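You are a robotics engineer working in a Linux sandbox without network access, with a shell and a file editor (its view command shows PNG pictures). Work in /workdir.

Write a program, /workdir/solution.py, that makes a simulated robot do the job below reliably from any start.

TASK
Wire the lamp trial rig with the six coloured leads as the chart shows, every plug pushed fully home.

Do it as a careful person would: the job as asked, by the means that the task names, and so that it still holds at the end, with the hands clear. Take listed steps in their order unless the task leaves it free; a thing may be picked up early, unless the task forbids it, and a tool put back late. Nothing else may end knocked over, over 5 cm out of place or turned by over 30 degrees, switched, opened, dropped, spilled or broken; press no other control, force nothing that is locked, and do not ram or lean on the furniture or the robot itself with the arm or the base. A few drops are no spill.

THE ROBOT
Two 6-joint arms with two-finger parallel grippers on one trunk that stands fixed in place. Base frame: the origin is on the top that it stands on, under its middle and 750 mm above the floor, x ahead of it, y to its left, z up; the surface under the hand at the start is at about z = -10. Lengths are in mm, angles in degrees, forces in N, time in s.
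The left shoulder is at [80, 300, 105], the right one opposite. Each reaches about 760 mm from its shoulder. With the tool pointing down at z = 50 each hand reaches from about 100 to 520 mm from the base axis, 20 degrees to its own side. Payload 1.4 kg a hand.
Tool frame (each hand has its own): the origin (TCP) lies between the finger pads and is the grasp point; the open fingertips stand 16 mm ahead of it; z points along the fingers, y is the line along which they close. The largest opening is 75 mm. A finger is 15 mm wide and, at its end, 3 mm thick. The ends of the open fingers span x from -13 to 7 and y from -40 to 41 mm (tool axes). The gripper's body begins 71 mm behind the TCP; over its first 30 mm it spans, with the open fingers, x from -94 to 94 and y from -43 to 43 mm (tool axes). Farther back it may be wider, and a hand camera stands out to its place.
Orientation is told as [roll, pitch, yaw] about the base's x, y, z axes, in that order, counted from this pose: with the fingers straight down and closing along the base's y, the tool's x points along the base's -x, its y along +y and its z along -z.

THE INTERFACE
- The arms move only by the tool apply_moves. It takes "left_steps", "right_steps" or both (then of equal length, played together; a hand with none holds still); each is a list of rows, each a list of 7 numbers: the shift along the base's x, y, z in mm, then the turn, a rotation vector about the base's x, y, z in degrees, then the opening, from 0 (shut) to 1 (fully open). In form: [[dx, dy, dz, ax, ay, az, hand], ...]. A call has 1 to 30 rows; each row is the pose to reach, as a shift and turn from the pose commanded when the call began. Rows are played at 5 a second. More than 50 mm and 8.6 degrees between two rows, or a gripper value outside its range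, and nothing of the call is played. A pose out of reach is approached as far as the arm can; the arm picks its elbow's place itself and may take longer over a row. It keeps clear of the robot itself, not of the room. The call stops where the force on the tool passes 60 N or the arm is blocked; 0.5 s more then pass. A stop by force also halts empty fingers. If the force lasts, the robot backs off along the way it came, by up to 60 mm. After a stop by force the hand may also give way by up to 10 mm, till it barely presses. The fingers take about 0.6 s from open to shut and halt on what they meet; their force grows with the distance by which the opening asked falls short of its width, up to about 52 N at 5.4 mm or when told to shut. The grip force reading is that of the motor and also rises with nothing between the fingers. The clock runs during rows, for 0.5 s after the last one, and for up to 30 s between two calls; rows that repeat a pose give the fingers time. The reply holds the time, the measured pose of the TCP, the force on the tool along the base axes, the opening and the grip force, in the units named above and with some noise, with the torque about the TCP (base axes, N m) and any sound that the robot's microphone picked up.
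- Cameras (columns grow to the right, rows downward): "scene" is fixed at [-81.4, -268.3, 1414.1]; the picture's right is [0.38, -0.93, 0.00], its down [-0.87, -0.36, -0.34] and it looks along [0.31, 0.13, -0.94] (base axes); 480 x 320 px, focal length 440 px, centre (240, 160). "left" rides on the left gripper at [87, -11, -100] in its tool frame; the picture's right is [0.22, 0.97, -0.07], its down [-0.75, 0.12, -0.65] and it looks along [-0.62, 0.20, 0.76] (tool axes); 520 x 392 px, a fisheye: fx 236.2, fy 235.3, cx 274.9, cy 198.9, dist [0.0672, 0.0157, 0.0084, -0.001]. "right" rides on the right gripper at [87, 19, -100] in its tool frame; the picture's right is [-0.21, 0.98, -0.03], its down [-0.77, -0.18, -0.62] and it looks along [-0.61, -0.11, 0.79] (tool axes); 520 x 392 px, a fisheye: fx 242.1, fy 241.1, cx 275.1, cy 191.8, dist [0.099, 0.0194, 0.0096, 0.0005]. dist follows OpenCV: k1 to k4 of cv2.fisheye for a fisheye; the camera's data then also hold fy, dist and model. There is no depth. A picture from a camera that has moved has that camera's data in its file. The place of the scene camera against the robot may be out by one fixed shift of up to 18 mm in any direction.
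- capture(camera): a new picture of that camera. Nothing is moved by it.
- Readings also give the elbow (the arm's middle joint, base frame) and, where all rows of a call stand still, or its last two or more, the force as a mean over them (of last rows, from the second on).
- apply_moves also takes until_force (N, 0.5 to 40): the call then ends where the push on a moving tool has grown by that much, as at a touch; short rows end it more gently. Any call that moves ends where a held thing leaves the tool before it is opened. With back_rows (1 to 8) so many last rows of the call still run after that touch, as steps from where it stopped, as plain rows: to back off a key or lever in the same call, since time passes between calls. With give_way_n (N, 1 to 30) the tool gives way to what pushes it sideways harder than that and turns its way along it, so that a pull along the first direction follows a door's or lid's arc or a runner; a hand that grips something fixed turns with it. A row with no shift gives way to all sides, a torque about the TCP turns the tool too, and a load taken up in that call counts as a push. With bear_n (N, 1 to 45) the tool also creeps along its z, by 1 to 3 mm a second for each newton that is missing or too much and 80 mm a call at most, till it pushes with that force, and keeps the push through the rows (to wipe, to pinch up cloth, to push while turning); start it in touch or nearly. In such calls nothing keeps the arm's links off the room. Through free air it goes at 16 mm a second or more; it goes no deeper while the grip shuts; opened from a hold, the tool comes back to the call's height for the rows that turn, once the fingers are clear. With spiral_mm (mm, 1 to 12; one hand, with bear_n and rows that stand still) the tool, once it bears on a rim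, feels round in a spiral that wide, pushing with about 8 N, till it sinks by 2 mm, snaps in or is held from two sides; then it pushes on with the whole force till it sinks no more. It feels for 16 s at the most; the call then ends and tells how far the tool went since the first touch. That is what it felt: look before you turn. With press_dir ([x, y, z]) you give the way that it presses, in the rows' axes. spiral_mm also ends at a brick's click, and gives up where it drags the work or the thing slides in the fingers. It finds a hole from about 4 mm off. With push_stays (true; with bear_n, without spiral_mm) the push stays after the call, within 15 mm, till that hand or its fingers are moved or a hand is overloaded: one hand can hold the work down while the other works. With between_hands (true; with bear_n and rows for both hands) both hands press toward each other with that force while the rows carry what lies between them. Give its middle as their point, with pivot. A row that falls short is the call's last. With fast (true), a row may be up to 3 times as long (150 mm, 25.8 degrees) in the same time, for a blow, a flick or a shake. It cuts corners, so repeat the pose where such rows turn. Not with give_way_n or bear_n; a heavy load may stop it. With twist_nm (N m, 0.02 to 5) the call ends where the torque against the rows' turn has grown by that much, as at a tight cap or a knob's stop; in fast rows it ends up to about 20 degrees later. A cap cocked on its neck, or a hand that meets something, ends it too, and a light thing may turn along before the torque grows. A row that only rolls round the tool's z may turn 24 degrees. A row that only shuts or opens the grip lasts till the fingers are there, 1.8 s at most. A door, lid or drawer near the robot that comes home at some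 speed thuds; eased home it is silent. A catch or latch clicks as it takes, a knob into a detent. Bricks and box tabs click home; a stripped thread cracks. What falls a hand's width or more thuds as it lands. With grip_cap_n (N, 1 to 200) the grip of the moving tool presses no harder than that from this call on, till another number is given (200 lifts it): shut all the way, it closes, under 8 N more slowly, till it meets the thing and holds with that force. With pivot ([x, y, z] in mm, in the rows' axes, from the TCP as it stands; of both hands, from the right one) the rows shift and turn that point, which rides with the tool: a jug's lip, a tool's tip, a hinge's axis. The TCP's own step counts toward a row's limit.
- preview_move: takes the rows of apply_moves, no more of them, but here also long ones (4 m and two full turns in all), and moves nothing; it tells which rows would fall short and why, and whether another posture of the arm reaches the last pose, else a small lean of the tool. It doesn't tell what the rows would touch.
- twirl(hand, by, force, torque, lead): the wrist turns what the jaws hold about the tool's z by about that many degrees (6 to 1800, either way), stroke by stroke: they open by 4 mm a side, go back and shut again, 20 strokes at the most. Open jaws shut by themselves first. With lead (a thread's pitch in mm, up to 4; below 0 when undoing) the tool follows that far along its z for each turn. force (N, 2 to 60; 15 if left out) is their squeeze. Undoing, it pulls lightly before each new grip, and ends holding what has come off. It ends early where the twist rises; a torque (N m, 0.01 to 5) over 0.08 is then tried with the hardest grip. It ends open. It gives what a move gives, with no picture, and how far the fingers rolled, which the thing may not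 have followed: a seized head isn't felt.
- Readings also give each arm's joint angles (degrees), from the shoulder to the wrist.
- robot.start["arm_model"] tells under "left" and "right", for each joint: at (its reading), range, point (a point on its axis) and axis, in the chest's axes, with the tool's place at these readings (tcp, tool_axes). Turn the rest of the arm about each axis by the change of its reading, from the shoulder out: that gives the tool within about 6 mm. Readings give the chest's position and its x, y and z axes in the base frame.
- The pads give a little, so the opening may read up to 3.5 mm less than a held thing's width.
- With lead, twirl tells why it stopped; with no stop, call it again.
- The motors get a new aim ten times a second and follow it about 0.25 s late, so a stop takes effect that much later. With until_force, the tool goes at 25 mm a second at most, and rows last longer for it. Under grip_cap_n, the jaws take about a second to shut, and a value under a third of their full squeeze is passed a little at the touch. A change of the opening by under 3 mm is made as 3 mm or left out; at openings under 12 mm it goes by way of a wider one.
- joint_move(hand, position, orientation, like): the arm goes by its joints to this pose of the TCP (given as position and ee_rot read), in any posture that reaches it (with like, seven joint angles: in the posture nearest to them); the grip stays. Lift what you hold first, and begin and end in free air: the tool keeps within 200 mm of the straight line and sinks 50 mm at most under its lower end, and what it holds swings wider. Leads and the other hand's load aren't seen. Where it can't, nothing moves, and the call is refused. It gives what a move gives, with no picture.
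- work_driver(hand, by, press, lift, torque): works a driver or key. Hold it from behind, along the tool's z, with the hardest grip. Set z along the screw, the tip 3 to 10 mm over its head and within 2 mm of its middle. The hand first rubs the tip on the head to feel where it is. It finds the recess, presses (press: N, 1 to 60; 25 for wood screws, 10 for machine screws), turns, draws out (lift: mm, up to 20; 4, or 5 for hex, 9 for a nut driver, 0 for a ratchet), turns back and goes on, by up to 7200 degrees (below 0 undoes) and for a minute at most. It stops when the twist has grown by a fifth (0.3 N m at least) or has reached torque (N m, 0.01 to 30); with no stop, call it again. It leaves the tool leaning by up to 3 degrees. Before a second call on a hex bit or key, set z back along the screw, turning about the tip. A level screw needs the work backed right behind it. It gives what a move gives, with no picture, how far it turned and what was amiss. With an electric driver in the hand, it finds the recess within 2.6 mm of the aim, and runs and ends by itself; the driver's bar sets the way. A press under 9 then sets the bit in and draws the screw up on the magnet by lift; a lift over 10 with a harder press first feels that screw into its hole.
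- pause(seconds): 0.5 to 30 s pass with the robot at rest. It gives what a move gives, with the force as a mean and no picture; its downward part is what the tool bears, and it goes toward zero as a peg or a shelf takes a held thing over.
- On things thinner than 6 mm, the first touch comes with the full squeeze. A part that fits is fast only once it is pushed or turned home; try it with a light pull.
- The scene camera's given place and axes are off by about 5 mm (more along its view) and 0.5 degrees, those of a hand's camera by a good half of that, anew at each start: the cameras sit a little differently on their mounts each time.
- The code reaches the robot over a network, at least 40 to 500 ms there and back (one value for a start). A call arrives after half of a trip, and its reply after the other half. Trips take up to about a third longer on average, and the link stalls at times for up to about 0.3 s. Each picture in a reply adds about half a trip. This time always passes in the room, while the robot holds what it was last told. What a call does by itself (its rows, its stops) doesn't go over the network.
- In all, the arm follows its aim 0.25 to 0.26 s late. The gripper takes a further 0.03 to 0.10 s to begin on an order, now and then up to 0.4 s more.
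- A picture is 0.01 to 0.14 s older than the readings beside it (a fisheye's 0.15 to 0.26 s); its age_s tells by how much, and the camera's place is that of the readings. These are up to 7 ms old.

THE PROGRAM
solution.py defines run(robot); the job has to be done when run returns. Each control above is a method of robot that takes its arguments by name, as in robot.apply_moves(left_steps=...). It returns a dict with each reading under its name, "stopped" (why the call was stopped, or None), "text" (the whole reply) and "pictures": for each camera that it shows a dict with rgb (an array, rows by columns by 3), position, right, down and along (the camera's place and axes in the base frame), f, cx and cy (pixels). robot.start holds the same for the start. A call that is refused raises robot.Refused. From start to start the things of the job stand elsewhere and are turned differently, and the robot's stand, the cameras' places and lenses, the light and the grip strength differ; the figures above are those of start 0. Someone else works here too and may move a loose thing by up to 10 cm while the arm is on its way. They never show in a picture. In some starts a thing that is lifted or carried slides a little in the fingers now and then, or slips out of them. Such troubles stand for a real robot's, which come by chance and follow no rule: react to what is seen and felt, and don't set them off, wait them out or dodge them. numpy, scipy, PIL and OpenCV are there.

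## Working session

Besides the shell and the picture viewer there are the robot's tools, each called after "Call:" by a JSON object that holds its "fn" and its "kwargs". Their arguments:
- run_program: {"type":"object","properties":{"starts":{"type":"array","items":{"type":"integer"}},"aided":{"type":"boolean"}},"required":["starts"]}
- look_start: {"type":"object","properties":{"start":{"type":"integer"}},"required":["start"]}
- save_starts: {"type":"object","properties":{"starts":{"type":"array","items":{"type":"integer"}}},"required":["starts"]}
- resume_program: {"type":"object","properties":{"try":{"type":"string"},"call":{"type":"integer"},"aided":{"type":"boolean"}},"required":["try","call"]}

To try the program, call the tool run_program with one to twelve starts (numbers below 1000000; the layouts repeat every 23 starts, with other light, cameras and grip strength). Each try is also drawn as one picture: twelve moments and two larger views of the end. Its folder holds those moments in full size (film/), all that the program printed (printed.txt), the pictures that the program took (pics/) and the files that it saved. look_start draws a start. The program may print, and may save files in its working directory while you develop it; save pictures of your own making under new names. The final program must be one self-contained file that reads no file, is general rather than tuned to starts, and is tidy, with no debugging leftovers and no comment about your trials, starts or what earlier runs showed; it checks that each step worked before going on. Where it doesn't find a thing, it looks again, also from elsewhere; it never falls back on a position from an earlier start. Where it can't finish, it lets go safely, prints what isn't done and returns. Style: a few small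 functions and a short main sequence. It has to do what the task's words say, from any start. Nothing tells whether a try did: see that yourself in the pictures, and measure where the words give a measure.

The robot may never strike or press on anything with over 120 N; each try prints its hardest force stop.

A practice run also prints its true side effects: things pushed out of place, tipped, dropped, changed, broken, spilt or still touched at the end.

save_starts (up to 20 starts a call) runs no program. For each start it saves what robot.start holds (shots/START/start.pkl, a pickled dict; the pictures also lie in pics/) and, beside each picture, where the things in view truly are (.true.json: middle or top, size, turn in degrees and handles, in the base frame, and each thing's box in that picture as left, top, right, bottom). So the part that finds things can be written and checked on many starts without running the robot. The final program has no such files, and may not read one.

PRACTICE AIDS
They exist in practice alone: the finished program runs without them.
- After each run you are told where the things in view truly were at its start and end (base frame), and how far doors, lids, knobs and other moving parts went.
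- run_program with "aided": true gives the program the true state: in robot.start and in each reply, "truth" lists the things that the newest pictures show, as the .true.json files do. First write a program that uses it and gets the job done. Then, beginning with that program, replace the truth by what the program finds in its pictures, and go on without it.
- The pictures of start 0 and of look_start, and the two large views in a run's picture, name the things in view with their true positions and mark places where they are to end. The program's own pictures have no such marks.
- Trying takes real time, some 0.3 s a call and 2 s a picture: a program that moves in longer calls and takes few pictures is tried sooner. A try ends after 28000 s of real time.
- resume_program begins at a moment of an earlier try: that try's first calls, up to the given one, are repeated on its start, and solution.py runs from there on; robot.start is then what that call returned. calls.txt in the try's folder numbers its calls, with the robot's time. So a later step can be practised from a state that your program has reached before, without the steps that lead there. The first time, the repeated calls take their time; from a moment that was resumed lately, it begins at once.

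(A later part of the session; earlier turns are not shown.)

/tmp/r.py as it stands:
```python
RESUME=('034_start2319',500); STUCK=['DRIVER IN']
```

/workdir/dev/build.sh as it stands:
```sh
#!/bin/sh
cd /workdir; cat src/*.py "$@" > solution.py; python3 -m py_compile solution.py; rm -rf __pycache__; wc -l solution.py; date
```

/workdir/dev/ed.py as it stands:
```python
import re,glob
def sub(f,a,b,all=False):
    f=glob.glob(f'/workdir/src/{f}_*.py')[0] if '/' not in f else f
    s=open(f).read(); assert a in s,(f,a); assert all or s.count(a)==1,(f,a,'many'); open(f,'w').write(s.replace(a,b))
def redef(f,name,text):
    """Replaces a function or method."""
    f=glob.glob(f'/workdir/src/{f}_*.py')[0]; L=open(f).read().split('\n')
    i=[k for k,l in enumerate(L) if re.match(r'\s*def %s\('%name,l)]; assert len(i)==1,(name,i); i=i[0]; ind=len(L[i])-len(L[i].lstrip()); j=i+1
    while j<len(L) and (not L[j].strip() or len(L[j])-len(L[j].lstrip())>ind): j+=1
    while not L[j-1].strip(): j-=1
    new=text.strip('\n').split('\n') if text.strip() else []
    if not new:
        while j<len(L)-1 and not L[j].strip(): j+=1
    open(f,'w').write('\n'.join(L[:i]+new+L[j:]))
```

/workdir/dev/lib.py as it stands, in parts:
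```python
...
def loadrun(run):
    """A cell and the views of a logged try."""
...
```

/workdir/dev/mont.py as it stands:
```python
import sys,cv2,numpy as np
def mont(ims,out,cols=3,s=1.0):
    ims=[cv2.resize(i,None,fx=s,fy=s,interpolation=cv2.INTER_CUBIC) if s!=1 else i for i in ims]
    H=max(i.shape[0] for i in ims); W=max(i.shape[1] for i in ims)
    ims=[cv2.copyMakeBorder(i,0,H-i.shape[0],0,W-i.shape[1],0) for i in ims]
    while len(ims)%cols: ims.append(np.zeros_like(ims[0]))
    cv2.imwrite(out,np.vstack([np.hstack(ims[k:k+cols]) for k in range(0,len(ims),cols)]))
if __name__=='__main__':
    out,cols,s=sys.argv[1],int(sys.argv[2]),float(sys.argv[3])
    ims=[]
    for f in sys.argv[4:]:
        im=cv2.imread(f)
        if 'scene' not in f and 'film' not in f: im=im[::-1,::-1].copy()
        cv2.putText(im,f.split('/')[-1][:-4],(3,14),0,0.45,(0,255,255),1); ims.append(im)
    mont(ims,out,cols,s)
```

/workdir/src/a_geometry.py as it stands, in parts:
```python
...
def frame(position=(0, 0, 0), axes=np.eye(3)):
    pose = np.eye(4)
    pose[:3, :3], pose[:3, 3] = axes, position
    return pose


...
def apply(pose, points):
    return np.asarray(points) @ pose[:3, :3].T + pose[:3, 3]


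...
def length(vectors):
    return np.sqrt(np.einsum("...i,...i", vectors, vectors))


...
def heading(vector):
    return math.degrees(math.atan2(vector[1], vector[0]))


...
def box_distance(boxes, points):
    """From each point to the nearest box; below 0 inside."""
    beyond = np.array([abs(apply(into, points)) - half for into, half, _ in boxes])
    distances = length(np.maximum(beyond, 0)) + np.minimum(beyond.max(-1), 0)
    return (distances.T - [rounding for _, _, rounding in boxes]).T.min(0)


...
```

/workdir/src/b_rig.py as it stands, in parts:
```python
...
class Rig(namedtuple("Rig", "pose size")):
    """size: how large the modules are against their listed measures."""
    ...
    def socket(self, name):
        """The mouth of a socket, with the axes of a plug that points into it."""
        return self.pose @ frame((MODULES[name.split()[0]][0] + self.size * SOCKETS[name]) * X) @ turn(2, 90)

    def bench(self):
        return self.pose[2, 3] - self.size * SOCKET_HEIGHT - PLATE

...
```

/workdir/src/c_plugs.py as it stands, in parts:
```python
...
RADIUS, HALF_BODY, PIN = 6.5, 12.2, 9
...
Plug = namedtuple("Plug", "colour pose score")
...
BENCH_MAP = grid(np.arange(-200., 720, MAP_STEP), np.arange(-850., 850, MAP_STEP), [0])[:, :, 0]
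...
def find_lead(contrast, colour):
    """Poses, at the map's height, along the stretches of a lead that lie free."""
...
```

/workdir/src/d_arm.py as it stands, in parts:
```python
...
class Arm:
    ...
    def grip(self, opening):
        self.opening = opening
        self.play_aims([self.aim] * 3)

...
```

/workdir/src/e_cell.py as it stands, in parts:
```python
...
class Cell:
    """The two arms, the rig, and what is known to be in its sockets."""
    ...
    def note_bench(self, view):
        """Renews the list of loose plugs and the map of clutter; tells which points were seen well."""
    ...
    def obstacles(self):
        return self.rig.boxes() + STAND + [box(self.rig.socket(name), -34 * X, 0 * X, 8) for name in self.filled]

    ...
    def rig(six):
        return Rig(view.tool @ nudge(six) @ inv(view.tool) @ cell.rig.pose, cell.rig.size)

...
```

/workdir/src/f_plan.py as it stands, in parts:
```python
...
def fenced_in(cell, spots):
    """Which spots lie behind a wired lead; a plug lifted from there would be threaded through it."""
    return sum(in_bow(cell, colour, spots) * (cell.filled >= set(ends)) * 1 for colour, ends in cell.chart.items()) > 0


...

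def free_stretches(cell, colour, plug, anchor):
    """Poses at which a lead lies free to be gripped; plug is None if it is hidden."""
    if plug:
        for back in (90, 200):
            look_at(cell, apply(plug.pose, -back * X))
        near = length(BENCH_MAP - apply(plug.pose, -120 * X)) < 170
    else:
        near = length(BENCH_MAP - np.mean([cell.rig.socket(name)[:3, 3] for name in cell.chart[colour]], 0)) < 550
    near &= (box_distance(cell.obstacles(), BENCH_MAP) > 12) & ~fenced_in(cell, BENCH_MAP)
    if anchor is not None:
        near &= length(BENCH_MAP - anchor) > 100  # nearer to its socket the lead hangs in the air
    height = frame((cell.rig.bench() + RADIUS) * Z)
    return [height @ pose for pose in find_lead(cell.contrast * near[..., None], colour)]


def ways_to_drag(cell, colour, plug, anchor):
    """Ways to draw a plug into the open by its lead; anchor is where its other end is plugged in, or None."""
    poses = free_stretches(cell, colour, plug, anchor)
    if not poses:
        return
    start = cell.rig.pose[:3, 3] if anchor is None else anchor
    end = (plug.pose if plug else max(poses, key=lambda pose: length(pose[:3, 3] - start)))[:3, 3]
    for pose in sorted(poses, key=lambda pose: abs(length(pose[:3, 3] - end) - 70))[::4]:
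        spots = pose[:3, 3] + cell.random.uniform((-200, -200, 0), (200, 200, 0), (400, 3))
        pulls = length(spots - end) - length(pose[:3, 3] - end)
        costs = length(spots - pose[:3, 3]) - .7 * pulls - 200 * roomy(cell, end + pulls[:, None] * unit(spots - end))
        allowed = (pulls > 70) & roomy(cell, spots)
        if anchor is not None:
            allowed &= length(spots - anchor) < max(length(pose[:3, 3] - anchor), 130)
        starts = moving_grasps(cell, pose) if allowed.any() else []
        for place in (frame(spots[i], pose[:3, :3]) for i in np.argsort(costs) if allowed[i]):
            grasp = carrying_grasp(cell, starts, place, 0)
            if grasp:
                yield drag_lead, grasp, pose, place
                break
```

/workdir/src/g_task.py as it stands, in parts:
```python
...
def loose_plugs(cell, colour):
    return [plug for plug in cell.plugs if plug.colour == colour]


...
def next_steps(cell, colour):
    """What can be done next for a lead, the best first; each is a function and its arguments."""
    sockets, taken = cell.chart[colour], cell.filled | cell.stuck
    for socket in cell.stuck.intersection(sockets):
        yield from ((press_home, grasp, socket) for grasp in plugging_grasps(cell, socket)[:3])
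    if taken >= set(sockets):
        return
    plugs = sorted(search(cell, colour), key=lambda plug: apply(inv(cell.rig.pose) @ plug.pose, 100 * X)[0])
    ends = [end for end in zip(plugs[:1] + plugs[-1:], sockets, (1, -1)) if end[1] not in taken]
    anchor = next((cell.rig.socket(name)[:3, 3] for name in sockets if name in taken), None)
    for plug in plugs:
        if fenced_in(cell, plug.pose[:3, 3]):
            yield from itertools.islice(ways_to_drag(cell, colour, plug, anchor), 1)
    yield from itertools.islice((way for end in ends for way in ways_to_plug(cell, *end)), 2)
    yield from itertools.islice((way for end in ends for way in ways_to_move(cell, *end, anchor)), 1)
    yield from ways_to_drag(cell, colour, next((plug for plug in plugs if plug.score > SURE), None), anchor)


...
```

```bash
cd /workdir && cat > /tmp/e.py <<'E'
exec(open('dev/ed.py').read())
redef('f','free_stretches','''
def free_stretches(cell, colour, plug, anchor, anywhere):
    """Poses at which a lead lies free to be gripped, anywhere or only in the open; plug is None if it is hidden."""
    if plug:
        for back in (90, 200):
            look_at(cell, apply(plug.pose, -back * X))
        near = length(BENCH_MAP - apply(plug.pose, -120 * X)) < 220
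    else:
        near = length(BENCH_MAP - np.mean([cell.rig.socket(name)[:3, 3] for name in cell.chart[colour]], 0)) < 550
    near &= (box_distance(cell.obstacles(), BENCH_MAP) > 12) & (anywhere | ~fenced_in(cell, BENCH_MAP))
    if anchor is not None:
        near &= length(BENCH_MAP - anchor) > 100  # nearer to its socket the lead hangs in the air
    height = frame((cell.rig.bench() + RADIUS) * Z)
    return [height @ pose for pose in find_lead(cell.contrast * near[..., None], colour)]
''')
sub('f','def ways_to_drag(cell, colour, plug, anchor):','def ways_to_drag(cell, colour, plug, anchor, anywhere=True):')
sub('f','free_stretches(cell, colour, plug, anchor)\n','free_stretches(cell, colour, plug, anchor, anywhere)\n')
sub('g','ways_to_drag(cell, colour, plug, anchor), 1)','ways_to_drag(cell, colour, plug, anchor, anywhere=False), 1)')
E
python3 /tmp/e.py
cat > dev/t_step.py <<'E'
exec(open('dev/lib.py').read())
# usage: RUN CALL colour  -> the steps that the planner offers with the views taken in that step
run,call,colour=sys.argv[1],int(sys.argv[2]),sys.argv[3]
c,V,C=loadrun(run); S=c.D['snaps'][call]; d=dict(S['cell']); d.pop('views'); c.__dict__.update(d); c.rig=Rig(*c.rig); c.clutter=c.clutter.astype(float); c.plugs=[Plug(*p) for p in S['plugs']]
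for a,dd in zip(c.arms,S['arms']): a.__dict__.update(dd)
nxt=min([k for k in c.D['snaps'] if k>call]+[1e9])
for v in V:
    if call<v.call<=nxt and 'look_at' in v.why: c.note_bench(v)
look_at=lambda cell,spot:np.ones(cell.clutter.shape,bool); Cell.may_take=lambda *a:True
def s(a):
    if isinstance(a,Plug): return s(a.pose)
    if isinstance(a,Grasp): return '%s(t%.0f)'%(a.arm.name,np.degrees(np.arctan2(a.grip[0,2],-a.grip[2,2])))
    if isinstance(a,np.ndarray): return '(%.0f,%.0f|%.0f)'%(*a[:2,3],heading(a[:3,0]))+'f'*int(fenced_in(c,a[:3,3]))
    return str(a)
print([s(p) for p in loose_plugs(c,colour)],[s(c.rig.socket(n)) for n in c.chart[colour]]); t=time.time()
for st in itertools.islice(next_steps(c,colour),5): print(st[0].__name__,*map(s,st[1:]),'%.0fs'%(time.time()-t))
E
for k in 603 620 656 867 962; do python3 dev/t_step.py 035_start2319 $k red; done
```

```text
['(355,-539|175)f', '(375,-273|55)f'] ['(424,-186|5)', '(446,-468|5)f']
plug_in right(t36) (375,-273|55)f DRIVER 1 2s
plug_in right(t40) (375,-273|55)f DRIVER 1 2s
move_plug right(t20) (375,-273|55)f (302,-235|62) 2s
drag_lead right(t-0) (414,-518|45)f (276,-368|45) 3s
drag_lead right(t20) (390,-530|15)f (370,-650|15) 3s
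['(352,-540|177)', '(375,-272|53)f'] ['(424,-186|5)', '(446,-468|5)f']
plug_in right(t36) (375,-272|53)f DRIVER 1 1s
plug_in right(t40) (375,-272|53)f DRIVER 1 1s
move_plug right(t35) (375,-272|53)f (304,-224|85) 1s
drag_lead right(t0) (336,-336|75)f (255,-410|75) 3s
drag_lead right(t0) (342,-318|60)f (272,-395|60) 3s
['(354,-536|-156)f', '(368,-257|27)f'] ['(424,-186|5)', '(446,-468|5)f']
plug_in right(t36) (368,-257|27)f DRIVER 1 2s
plug_in right(t40) (368,-257|27)f DRIVER 1 2s
move_plug right(t0) (354,-536|-156)f (358,-611|-82) 3s
['(385,-207|107)'] ['(424,-186|5)', '(446,-468|5)f']
drag_lead right(t20) (372,-344|45)f (306,-456|45) 1s
['(385,-206|114)'] ['(424,-186|5)', '(446,-468|5)f']
drag_lead right(t20) (378,-334|30)f (311,-477|30) 2s
drag_lead right(t20) (362,-342|30)f (309,-515|30) 2s
```

```bash
cd /workdir && grep -n "^86[5-8]\b" runs/035_start2319/calls.txt | cut -c1-100; sed -n 864,869p runs/035_start2319/calls.txt | cut -c1-100; echo "RESUME=('035_start2319',867)" > /tmp/r.py; dev/build.sh /tmp/r.py dev/hook.py
```

```text
865:865 1205.9 s apply_moves
866:866 1207.3 s apply_moves
867:867 1208.5 s apply_moves
868:868 1208.6 s preview_move
864 1203.3 s apply_moves
865 1205.9 s apply_moves
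866 1207.3 s apply_moves
867 1208.5 s apply_moves
868 1208.6 s preview_move
869 1208.7 s preview_move
1632 solution.py
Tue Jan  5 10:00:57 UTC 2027
```

Call:
{"fn": "resume_program", "kwargs": {"try": "035_start2319", "call": 867}}

```text
start 2319: the program ran to its end; ended at 1421 s after 196 calls; force stops 0; side effects: none; picture: runs/036_start2319/film.png
truly, at the start (base frame, mm): brown rig lead middle [286.0, 16.0, 2.0]; brown lead plug middle [295.0, 158.0, 5.0], turned -9.0 degrees; brown lead plug middle [341.0, -104.0, 5.0], turned -126.0 degrees; black rig lead middle [117.0, 6.0, 2.0]; black lead plug middle [89.0, 149.0, 5.0], turned 34.0 degrees; black lead plug middle [138.0, -140.0, 5.0], turned -148.0 degrees; purple rig lead middle [184.0, 32.0, 2.0]; purple lead plug middle [222.0, 153.0, 5.0], turned 134.0 degrees; red rig lead middle [249.0, -501.0, 3.0]; red lead plug middle [270.0, -306.0, 5.0], turned 17.0 degrees; red lead plug middle [300.0, -661.0, 5.0], turned -100.0 degrees; yellow rig lead middle [282.0, -437.0, 2.0]; yellow lead plug middle [309.0, -289.0, 5.0], turned -20.0 degrees; yellow lead plug middle [335.0, -562.0, 5.0], turned -119.0 degrees; white rig lead middle [238.0, -396.0, 2.0]; white lead plug middle [210.0, -204.0, 5.0], turned -143.0 degrees
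truly, at the end (base frame, mm): brown rig lead middle [309.0, 131.0, 33.0]; brown lead plug middle [384.0, 184.0, 40.0], turned -86.0 degrees; brown lead plug middle [390.0, 93.0, 40.0], turned -88.0 degrees; black rig lead middle [324.0, -35.0, 28.0]; black lead plug middle [393.0, 54.0, 40.0], turned -63.0 degrees; black lead plug middle [405.0, -106.0, 40.0], turned -132.0 degrees; purple rig lead middle [333.0, -100.0, 26.0]; purple lead plug middle [408.0, -145.0, 40.0], turned -90.0 degrees; red rig lead middle [342.0, -338.0, 29.0]; red lead plug middle [411.0, -190.0, 40.0], turned 90.0 degrees; red lead plug middle [434.0, -471.0, 40.0], turned 94.0 degrees; yellow rig lead middle [345.0, -309.0, 28.0]; yellow lead plug middle [413.0, -229.0, 40.0], turned -69.0 degrees; yellow lead plug middle [426.0, -380.0, 40.0], turned -113.0 degrees; white rig lead middle [381.0, -393.0, 28.0]; white lead plug middle [417.0, -269.0, 40.0], turned 41.0 degrees
red lead: no red plug can be found and reached
```

```bash
cd /workdir && python3 dev/sm.py 036_start2319 | cut -c1-200; for r in runs/*; do n=${r##*start}; echo -n "${r:5:3}:$((n%23)) "; done; echo; du -sh runs; df -h /workdir | tail -1; dev/build.sh dev/hook.py
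```

```text
867 v-1 red... !no red plug can be found and reached
883 v2 red... drag(400,-314|75) r(t-0)F (310,-497|75) lay
913 v5 red.x4 drag(310,-488|90) r(t-0)F (367,-580|90) lay
947 v9 red... move(355,-480|110) 0.88 r(t-0)F (293,-415|39) h13:.93 w12.0 lay
982 v13 red. move(287,-406|70) 0.98 r(t0) (313,-493|11) h15:.00 w12.0 lay
1017 v15 red. (308,-481|41) 0.99 r(t36) DRIVER 1 h17:.94 w12.0ttttppp IN check_sockets end [] real 963
003:0 004:0 005:0 005:0 006:0 007:0 008:0 008:2 008:3 009:0 009:2 010:2 011:0 012:0 013:0 014:0 015:1 015:2 015:3 015:4 015:5 015:6 016:3 016:4 017:3 018:3 019:3 019:4 019:7 020:3 021:7 022:7 023:1 023:15 023:22 023:6 024:1 024:12 024:20 024:22 025:0 025:1 025:2 025:5 025:7 025:20 026:1 026:20 027:8 027:9 027:10 027:11 031:13 031:14 031:16 031:8 032:20 032:17 032:18 032:19 032:21 033:1 033:1 034:3 034:5 034:19 034:20 035:19 036:19 
3.9G	runs
/dev/vda        252G  6.3G   75G   8% /
1631 solution.py
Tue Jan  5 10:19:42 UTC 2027
```

Call:
{"fn": "run_program", "kwargs": {"starts": [2304,2306,2312,2315,2322,2307]}}

```text
start 2304: the program ran to its end; ended at 1017 s after 608 calls; force stops 0; side effects: none; picture: runs/037_start2304/film.png
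truly, at the start (base frame, mm): brown rig lead middle [340.0, 49.0, -4.0]; brown lead plug middle [310.0, 191.0, 0.0], turned -155.0 degrees; brown lead plug middle [361.0, -96.0, 0.0], turned 10.0 degrees; black rig lead middle [271.0, 163.0, -4.0]; black lead plug middle [336.0, 306.0, 0.0], turned 150.0 degrees; black lead plug middle [208.0, 19.0, 0.0], turned -23.0 degrees; purple rig lead middle [244.0, 136.0, -3.0]; purple lead plug middle [195.0, 265.0, 0.0], turned -146.0 degrees; purple lead plug middle [254.0, -1.0, 0.0], turned -20.0 degrees; red rig lead middle [143.0, -276.0, -3.0]; red lead plug middle [258.0, -142.0, 0.0], turned -74.0 degrees; red lead plug middle [150.0, -460.0, 0.0], turned 170.0 degrees; yellow rig lead middle [336.0, -388.0, -4.0]; yellow lead plug middle [326.0, -232.0, 0.0], turned -178.0 degrees; yellow lead plug middle [338.0, -542.0, 0.0], turned -13.0 degrees; white rig lead middle [194.0, -271.0, -4.0]
truly, at the end (base frame, mm): brown rig lead middle [314.0, 184.0, 23.0]; brown lead plug middle [394.0, 228.0, 36.0], turned -89.0 degrees; brown lead plug middle [391.0, 139.0, 36.0], turned -95.0 degrees; black rig lead middle [310.0, 19.0, 26.0]; black lead plug middle [390.0, 97.0, 36.0], turned -86.0 degrees; black lead plug middle [384.0, -57.0, 36.0], turned -93.0 degrees; purple rig lead middle [311.0, -47.0, 24.0]; purple lead plug middle [387.0, 20.0, 36.0], turned 87.0 degrees; purple lead plug middle [383.0, -99.0, 37.0], turned 72.0 degrees; red rig lead middle [299.0, -286.0, 14.0]; red lead plug middle [381.0, -147.0, 36.0], turned -90.0 degrees; red lead plug middle [372.0, -428.0, 37.0], turned -91.0 degrees; yellow rig lead middle [301.0, -267.0, 20.0]; yellow lead plug middle [380.0, -188.0, 36.0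], turned 69.0 degrees; yellow lead plug middle [375.0, -336.0, 36.0], turned -95.0 degrees; white rig lead middle [300.0, -380.0, 20.0]
All twelve plugs are home.

start 2306: the program ran to its end; ended at 868 s after 598 calls; force stops 0; side effects: none; picture: runs/037_start2306/film.png
truly, at the start (base frame, mm): brown rig lead middle [210.0, -36.0, -4.0]; brown lead plug middle [329.0, -94.0, 0.0], turned 87.0 degrees; purple rig lead middle [178.0, -68.0, -4.0]; purple lead plug middle [285.0, -157.0, 0.0], turned -116.0 degrees; red rig lead middle [405.0, -415.0, -4.0]; red lead plug middle [256.0, -309.0, 0.0], turned 81.0 degrees; red lead plug middle [437.0, -595.0, 0.0], turned 178.0 degrees; yellow rig lead middle [555.0, -383.0, -4.0]; yellow lead plug middle [446.0, -272.0, 0.0], turned -135.0 degrees; yellow lead plug middle [661.0, -497.0, 0.0], turned 48.0 degrees; white rig lead middle [542.0, -440.0, -4.0]; white lead plug middle [406.0, -307.0, 0.0], turned -99.0 degrees; white lead plug middle [612.0, -629.0, 0.0], turned 2.0 degrees
truly, at the end (base frame, mm): brown rig lead middle [196.0, 38.0, 26.0]; brown lead plug middle [227.0, 126.0, 36.0], turned 127.0 degrees; brown lead plug middle [282.0, 55.0, 36.0], turned -54.0 degrees; black rig lead middle [298.0, -89.0, 27.0]; black lead plug middle [307.0, 23.0, 36.0], turned -37.0 degrees; black lead plug middle [404.0, -100.0, 36.0], turned -52.0 degrees; purple rig lead middle [336.0, -136.0, 24.0]; purple lead plug middle [355.0, -38.0, 36.0], turned -40.0 degrees; purple lead plug middle [429.0, -133.0, 36.0], turned -55.0 degrees; red rig lead middle [481.0, -330.0, 19.0]; red lead plug middle [458.0, -169.0, 36.0], turned -49.0 degrees; red lead plug middle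 [632.0, -391.0, 36.0], turned 134.0 degrees; yellow rig lead middle [472.0, -309.0, 19.0]; yellow lead plug middle [483.0, -201.0, 36.0], turned -51.0 degrees; white rig lead middle [541.0, -395.0, 18.0]; white lead plug middle [509.0, -233.0, 36.0], turned -51.0 degrees
purple lead: the left arm stopped: out of reach
All twelve plugs are home.

start 2312: the program ran to its end; ended at 827 s after 562 calls; force stops 0; side effects: none; picture: runs/037_start2312/film.png
truly, at the start (base frame, mm): brown rig lead middle [283.0, 256.0, -1.0]; brown lead plug middle [292.0, 398.0, 2.0], turned -13.0 degrees; brown lead plug middle [348.0, 140.0, 2.0], turned -129.0 degrees; black rig lead middle [149.0, 59.0, -1.0]; black lead plug middle [159.0, 208.0, 2.0], turned 1.0 degrees; black lead plug middle [90.0, -82.0, 2.0], turned 136.0 degrees; purple rig lead middle [193.0, 212.0, -1.0]; purple lead plug middle [164.0, 349.0, 2.0], turned 166.0 degrees; purple lead plug middle [237.0, 73.0, 2.0], turned -160.0 degrees; red rig lead middle [238.0, -172.0, -1.0]; red lead plug middle [340.0, -13.0, 2.0], turned -55.0 degrees; red lead plug middle [248.0, -364.0, 2.0], turned -163.0 degrees; yellow rig lead middle [300.0, -197.0, -1.0]; yellow lead plug middle [346.0, -60.0, 2.0], turned -48.0 degrees; yellow lead plug middle [357.0, -321.0, 2.0], turned -125.0 degrees; white rig lead middle [236.0, -229.0, -2.0]
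truly, at the end (base frame, mm): brown rig lead middle [314.0, 297.0, 30.0]; brown lead plug middle [389.0, 353.0, 39.0], turned -81.0 degrees; brown lead plug middle [397.0, 264.0, 39.0], turned -86.0 degrees; black rig lead middle [333.0, 134.0, 30.0]; black lead plug middle [401.0, 222.0, 39.0], turned -83.0 degrees; black lead plug middle [414.0, 69.0, 39.0], turned 139.0 degrees; purple rig lead middle [339.0, 72.0, 29.0]; purple lead plug middle [408.0, 146.0, 39.0], turned -78.0 degrees; purple lead plug middle [419.0, 27.0, 39.0], turned 99.0 degrees; red rig lead middle [358.0, -169.0, 24.0]; red lead plug middle [423.0, -21.0, 39.0], turned -85.0 degrees; red lead plug middle [449.0, -301.0, 39.0], turned -82.0 degrees; yellow rig lead middle [358.0, -150.0, 25.0]; yellow lead plug middle [427.0, -62.0, 39.0], turned -76.0 degrees; yellow lead plug middle [441.0, -210.0, 39.0], turned -86.0 degrees; white rig lead middle [365.0, -255.0, 25.0]
red lead: the red plug is not where it was seen
All twelve plugs are home.

start 2315: the program ran to its end; ended at 1162 s after 904 calls; force stops 0; side effects: none; picture: runs/037_start2315/film.png
truly, at the start (base frame, mm): brown rig lead middle [318.0, 127.0, -3.0]; brown lead plug middle [327.0, 271.0, 1.0], turned -172.0 degrees; brown lead plug middle [308.0, -19.0, 1.0], turned -3.0 degrees; black rig lead middle [130.0, 111.0, -3.0]; black lead plug middle [128.0, 267.0, 1.0], turned 7.0 degrees; black lead plug middle [136.0, -45.0, 1.0], turned -163.0 degrees; purple rig lead middle [260.0, 182.0, -3.0]; purple lead plug middle [276.0, 327.0, 1.0], turned 161.0 degrees; purple lead plug middle [277.0, 38.0, 1.0], turned 8.0 degrees; red rig lead middle [242.0, -412.0, -3.0]; red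 lead plug middle [203.0, -215.0, 1.0], turned 4.0 degrees; red lead plug middle [322.0, -595.0, 1.0], turned -160.0 degrees; yellow rig lead middle [394.0, -305.0, -3.0]; yellow lead plug middle [367.0, -153.0, 1.0], turned -163.0 degrees; yellow lead plug middle [383.0, -456.0, 1.0], turned -28.0 degrees; white rig lead middle [289.0, -281.0, -3.0]
truly, at the end (base frame, mm): brown rig lead middle [325.0, 229.0, 25.0]; brown lead plug middle [401.0, 282.0, 37.0], turned -88.0 degrees; brown lead plug middle [405.0, 193.0, 37.0], turned 97.0 degrees; black rig lead middle [333.0, 66.0, 27.0]; black lead plug middle [406.0, 151.0, 38.0], turned -88.0 degrees; black lead plug middle [413.0, -4.0, 37.0], turned -93.0 degrees; purple rig lead middle [338.0, 6.0, 25.0]; purple lead plug middle [410.0, 74.0, 37.0], turned -84.0 degrees; purple lead plug middle [415.0, -45.0, 37.0], turned -90.0 degrees; red rig lead middle [347.0, -234.0, 15.0]; red lead plug middle [418.0, -93.0, 37.0], turned -84.0 degrees; red lead plug middle [431.0, -375.0, 37.0], turned -94.0 degrees; yellow rig lead middle [347.0, -219.0, 22.0]; yellow lead plug middle [419.0, -134.0, 37.0], turned 70.0 degrees; yellow lead plug middle [426.0, -283.0, 37.0], turned -90.0 degrees; white rig lead middle [351.0, -326.0, 21.0]
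red lead: the red plug is not where it was seen
All twelve plugs are home.

start 2322: the program ran to its end; ended at 1138 s after 702 calls; force stops 0; side effects: none; picture: runs/037_start2322/film.png
truly, at the start (base frame, mm): brown rig lead middle [251.0, 406.0, -3.0]; brown lead plug middle [305.0, 534.0, 1.0], turned 148.0 degrees; brown lead plug middle [281.0, 280.0, 1.0], turned 36.0 degrees; black rig lead middle [184.0, 380.0, -1.0]; black lead plug middle [153.0, 527.0, 1.0], turned 177.0 degrees; black lead plug middle [257.0, 246.0, 1.0], turned 36.0 degrees; purple rig lead middle [208.0, 294.0, -3.0]; purple lead plug middle [203.0, 439.0, 1.0], turned 177.0 degrees; purple lead plug middle [254.0, 160.0, 1.0], turned 32.0 degrees; red rig lead middle [102.0, -33.0, -3.0]; red lead plug middle [166.0, 150.0, 1.0], turned 164.0 degrees; red lead plug middle [121.0, -229.0, 1.0], turned 18.0 degrees; yellow rig lead middle [278.0, -86.0, -3.0]; yellow lead plug middle [303.0, 61.0, 1.0], turned -24.0 degrees; yellow lead plug middle [341.0, -206.0, 1.0], turned -117.0 degrees; white rig lead middle [197.0, -142.0, -3.0]
truly, at the end (base frame, mm): brown rig lead middle [288.0, 413.0, 26.0]; brown lead plug middle [363.0, 468.0, 37.0], turned 84.0 degrees; brown lead plug middle [368.0, 379.0, 37.0], turned -86.0 degrees; black rig lead middle [300.0, 253.0, 26.0]; black lead plug middle [370.0, 337.0, 37.0], turned -28.0 degrees; black lead plug middle [379.0, 182.0, 37.0], turned -90.0 degrees; purple rig lead middle [302.0, 192.0, 27.0]; purple lead plug middle [374.0, 260.0, 37.0], turned -82.0 degrees; purple lead plug middle [381.0, 140.0, 37.0], turned -88.0 degrees; red rig lead middle [315.0, -48.0, 23.0]; red lead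 plug middle [384.0, 93.0, 37.0], turned -73.0 degrees; red lead plug middle [400.0, -188.0, 37.0], turned -100.0 degrees; yellow rig lead middle [316.0, -31.0, 19.0]; yellow lead plug middle [386.0, 52.0, 37.0], turned -80.0 degrees; yellow lead plug middle [395.0, -96.0, 37.0], turned -88.0 degrees; white rig lead middle [320.0, -137.0, 21.0]
black lead: the black plug was not gripped
red lead: the left arm stopped: out of reach
All twelve plugs are home.

start 2307: the program ran to its end; ended at 1013 s after 643 calls; force stops 0; side effects: none; picture: runs/037_start2307/film.png
truly, at the start (base frame, mm): brown rig lead middle [388.0, 144.0, 0.0]; brown lead plug middle [338.0, 257.0, 4.0], turned -173.0 degrees; brown lead plug middle [342.0, 26.0, 4.0], turned -53.0 degrees; black rig lead middle [187.0, 176.0, 0.0]; black lead plug middle [156.0, 27.0, 4.0], turned 151.0 degrees; purple rig lead middle [291.0, 224.0, 0.0]; purple lead plug middle [275.0, 364.0, 4.0], turned -148.0 degrees; purple lead plug middle [294.0, 80.0, 4.0], turned 8.0 degrees; red rig lead middle [192.0, -213.0, 0.0]; red lead plug middle [259.0, -34.0, 4.0], turned -67.0 degrees; red lead plug middle [131.0, -406.0, 4.0], turned 145.0 degrees; yellow rig lead middle [306.0, -315.0, 0.0]; yellow lead plug middle [311.0, -164.0, 4.0], turned -179.0 degrees; yellow lead plug middle [346.0, -457.0, 4.0], turned 10.0 degrees; white rig lead middle [255.0, -290.0, 0.0]; white lead plug middle [240.0, -84.0, 4.0], turned -173.0 degrees
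truly, at the end (base frame, mm): brown rig lead middle [345.0, 243.0, 28.0]; brown lead plug middle [423.0, 299.0, 40.0], turned -69.0 degrees; brown lead plug middle [415.0, 209.0, 40.0], turned -97.0 degrees; black rig lead middle [328.0, 90.0, 31.0]; black lead plug middle [411.0, 168.0, 40.0], turned -94.0 degrees; black lead plug middle [398.0, 13.0, 40.0], turned -94.0 degrees; purple rig lead middle [324.0, 35.0, 28.0]; purple lead plug middle [405.0, 91.0, 40.0], turned -88.0 degrees; purple lead plug middle [394.0, -28.0, 40.0], turned 89.0 degrees; red rig lead middle [298.0, -217.0, 22.0]; red lead plug middle [390.0, -75.0, 40.0], turned -92.0 degrees; red lead plug middle [366.0, -356.0, 40.0], turned -96.0 degrees; yellow rig lead middle [305.0, -187.0, 19.0]; yellow lead plug middle [387.0, -116.0, 40.0], turned 83.0 degrees; yellow lead plug middle [374.0, -264.0, 40.0], turned -97.0 degrees; white rig lead middle [296.0, -296.0, 21.0]
brown lead: the left arm stopped: out of reach
white lead: the white plug is not where it was seen
All twelve plugs are home.
```

```bash
cd /workdir; for s in 2304 2306 2312 2315 2322 2307; do echo "== $s"; python3 dev/sm.py 037_start$s | grep -v "w1[0-9.]*t*p* IN$" | sed 's/read_chart {.*}//' | cut -c1-190; done
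cat > dev/t_end.py <<'E'
import sys,glob,os,cv2,numpy as np
sys.path.insert(0,'dev'); from mont import mont
ims=[]
for run in sys.argv[1:]:
    F=sorted(glob.glob(f'runs/{run}/pics/*.png'),key=lambda f:int(os.path.basename(f).split('_')[0]))[-3:]
    for f in F:
        im=cv2.imread(f)[::-1,::-1][110:340].copy(); cv2.putText(im,run[9:],(3,14),0,.5,(0,255,255),1); ims.append(im)
mont(ims,'v/a.png',3)
E
python3 dev/t_end.py 037_start23{04,06,12,15,22,07}
```

```text
== 2304
 plain [-0. 0.5 0.7] [0 3 2] plain [0.5 0.7 1.7] [ 3 2 11] plain [1.4 1.4 1.7] [ 3 5 11] 
170 v39 bro move(312,179|113) 0.96 l(t-0)F (257,333|66) h40:.92 w12.9 lay
269 v51 pur (202,258|123) 0.99 r(t40) DUSK OUT h52:.94 w12.9^x4tttpppp IN
492 v82 whi... drag(160,-304|120) r(t-0)F (273,-443|120) lay
524 v85 whi.x5 drag(204,-398|90) r(t-0)F (192,-481|90) lay
564 v90 whi. (211,-403|23) 0.89 r(t36) DRIVER 3 h92:.92 w12.9ttpppp IN check_sockets end [] real 1430
== 2306
 plain [1.3 1.3 1.4] [12 13 14] 
140 v32 pur^ <OOR> !left arm stopped: out of reach
208 v43 yel move(462,-268|139) 0.98 r(t-0)F (379,-197|86) h44:.94 w12.4 lay
292 v54 whi move(420,-304|172) 0.83 r(t-0)F (281,-181|94) h55:.85 w12.2 lay
402 v70 bla. move(209,-249|-93) 0.91 r(t0) (292,-213|-16) h72:.89 w12.4 lay
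491 v81 red. move(270,-305|157) 0.97 r(t-0)F (327,-251|73) h83:.94 w12.4 lay
518 v83 red. move(323,-252|109) 0.97 r(t0) (390,-275|59) h85:.00 w12.4 lay
554 v85 red. (385,-276|68) 0.99 r(t36) DRIVER 1 h87:.94 w12.4tttppp IN check_sockets end [] real 1357
== 2312
 plain [0.9 1.5 1.7] [ 1 2 11] plain [1.7 1.7 1.8] [11 0 12] 
261 v53 red (334,-10|34) 0.99 r(t36) DRIVER 1 !red plug is not where it was seen
308 v60 red. move(292,-375|-110) 0.98 r(t0) (341,-375|-37) h62:.99 w12.8 lay
478 v82 bla... move(164,224|114) 0.81 l(t35)F (235,237|41) h86:.89 w12.8 lay
515 v86 bla. (233,239|65) 0.81 l(t36) SURGE OUT h88:.86 w12.8tttppp IN check_sockets end [] real 1264
== 2315
 plain [0.9 1.7 1.7] [ 6 13 0] plain [1.7 1.8 1.8] [11 12 15] 
84 v24 yel move(361,-152|109) 0.95 l(t-35)F (315,-136|86) h25:.90 w12.8 lay
364 v67 red (198,-215|94) 0.98 r(t36) DRIVER 1 !red plug is not where it was seen
373 v68 red.x24 move(213,-259|128) 0.98 l(t-35)F (271,-175|91) h90:.90 w12.8 lay
510 v90 red.x15 (271,-173|95) 0.97 r(t36) DRIVER 1 h105:.96 w12.8tttttpppp|tttppp IN
687 v123 bla.. move(162,167|138) 0.85 r(t35) (315,164|13) h125:.87 w12.8 lay
721 v125 bla.x27 drag(286,156|60) l(t0) (289,75|60) lay
856 v148 bla.. (287,161|54) 0.92 l(t36) SURGE OUT h151:.84 w12.8tttppp IN^x4 check_sockets end [] real 1675
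== 2322
 plain [0.2 1.2 1.5] [6 7 8] plain [1.5 1.7 1.8] [ 8 12 0] 
208 v42 bla (147,528|88) 0.91 l(t36) SURGE OUT h43:.84 w12.1t held(-0.5,3.3,2)tttpppp IN
233 v46 bla.x21 (255,147|-55) 0.73 l(t36) DRIVER IN h67:.74 !black plug was not gripped lay
372 v72 pur (196,440|88) 0.99 l(t36) DUSK OUT h73:.95 w12.3tttpppp|ttpp IN
401 v77 pur. (219,54|-88) 0.99 l(t36) DRIVER DIM h79:.94 w12.2tttppp|ttttpp IN
443 v83 whi (149,51|128) 0.95 r(t36) DRIVER 3 h84:.93 w12.3tttttppp|tttppp IN
532 v97 red. move(119,-167|-118) 0.92 l(t20) (238,-139|-21) h99:.97 <OOR> !left arm stopped: out of reach
564 v99 red.~ move(118,-169|-116) 0.96 l(t35) (224,-178|-29) h101:.93 w12.3 lay
600 v101 red. move(226,-176|-65) 0.98 l(t20) (242,-94|-12) h103:.99 w12.3 lay
640 v103 red. (238,-95|-41) 0.99 r(t36) COOL IN h105:.94 w12.2ttppp|tttppp|ttppp|tttppp IN check_sockets end [] real 1642
== 2307
 plain [1.5 1.6 1.7] [ 1 0 12] 
146 v34 bro move(320,266|115) 0.99 l(t0) (339,314|50) h35:.99 w12.8 <OOR> !left arm stopped: out of reach
234 v46 whi (232,-83|94) 0.90 r(t36) DRIVER 3 !white plug is not where it was seen
359 v66 pur.x6 (252,201|108) 0.96 r(t36) DUSK OUT h73:.94 w12.6tttttpppp|ttpppp IN
453 v81 red.~~ move(141,-370|-113) 0.98 r(t35)F (265,-439|-75) h83:.96 w12.8 lay
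544 v92 bla. move(174,219|107) 0.87 l(t-0)F (305,195|43) h94:.88 w12.6 lay
576 v94 bla.x7 (299,197|36) 0.88 l(t36) SURGE OUT h102:.85 w12.6tttppp IN check_sockets end [] real 1449
```

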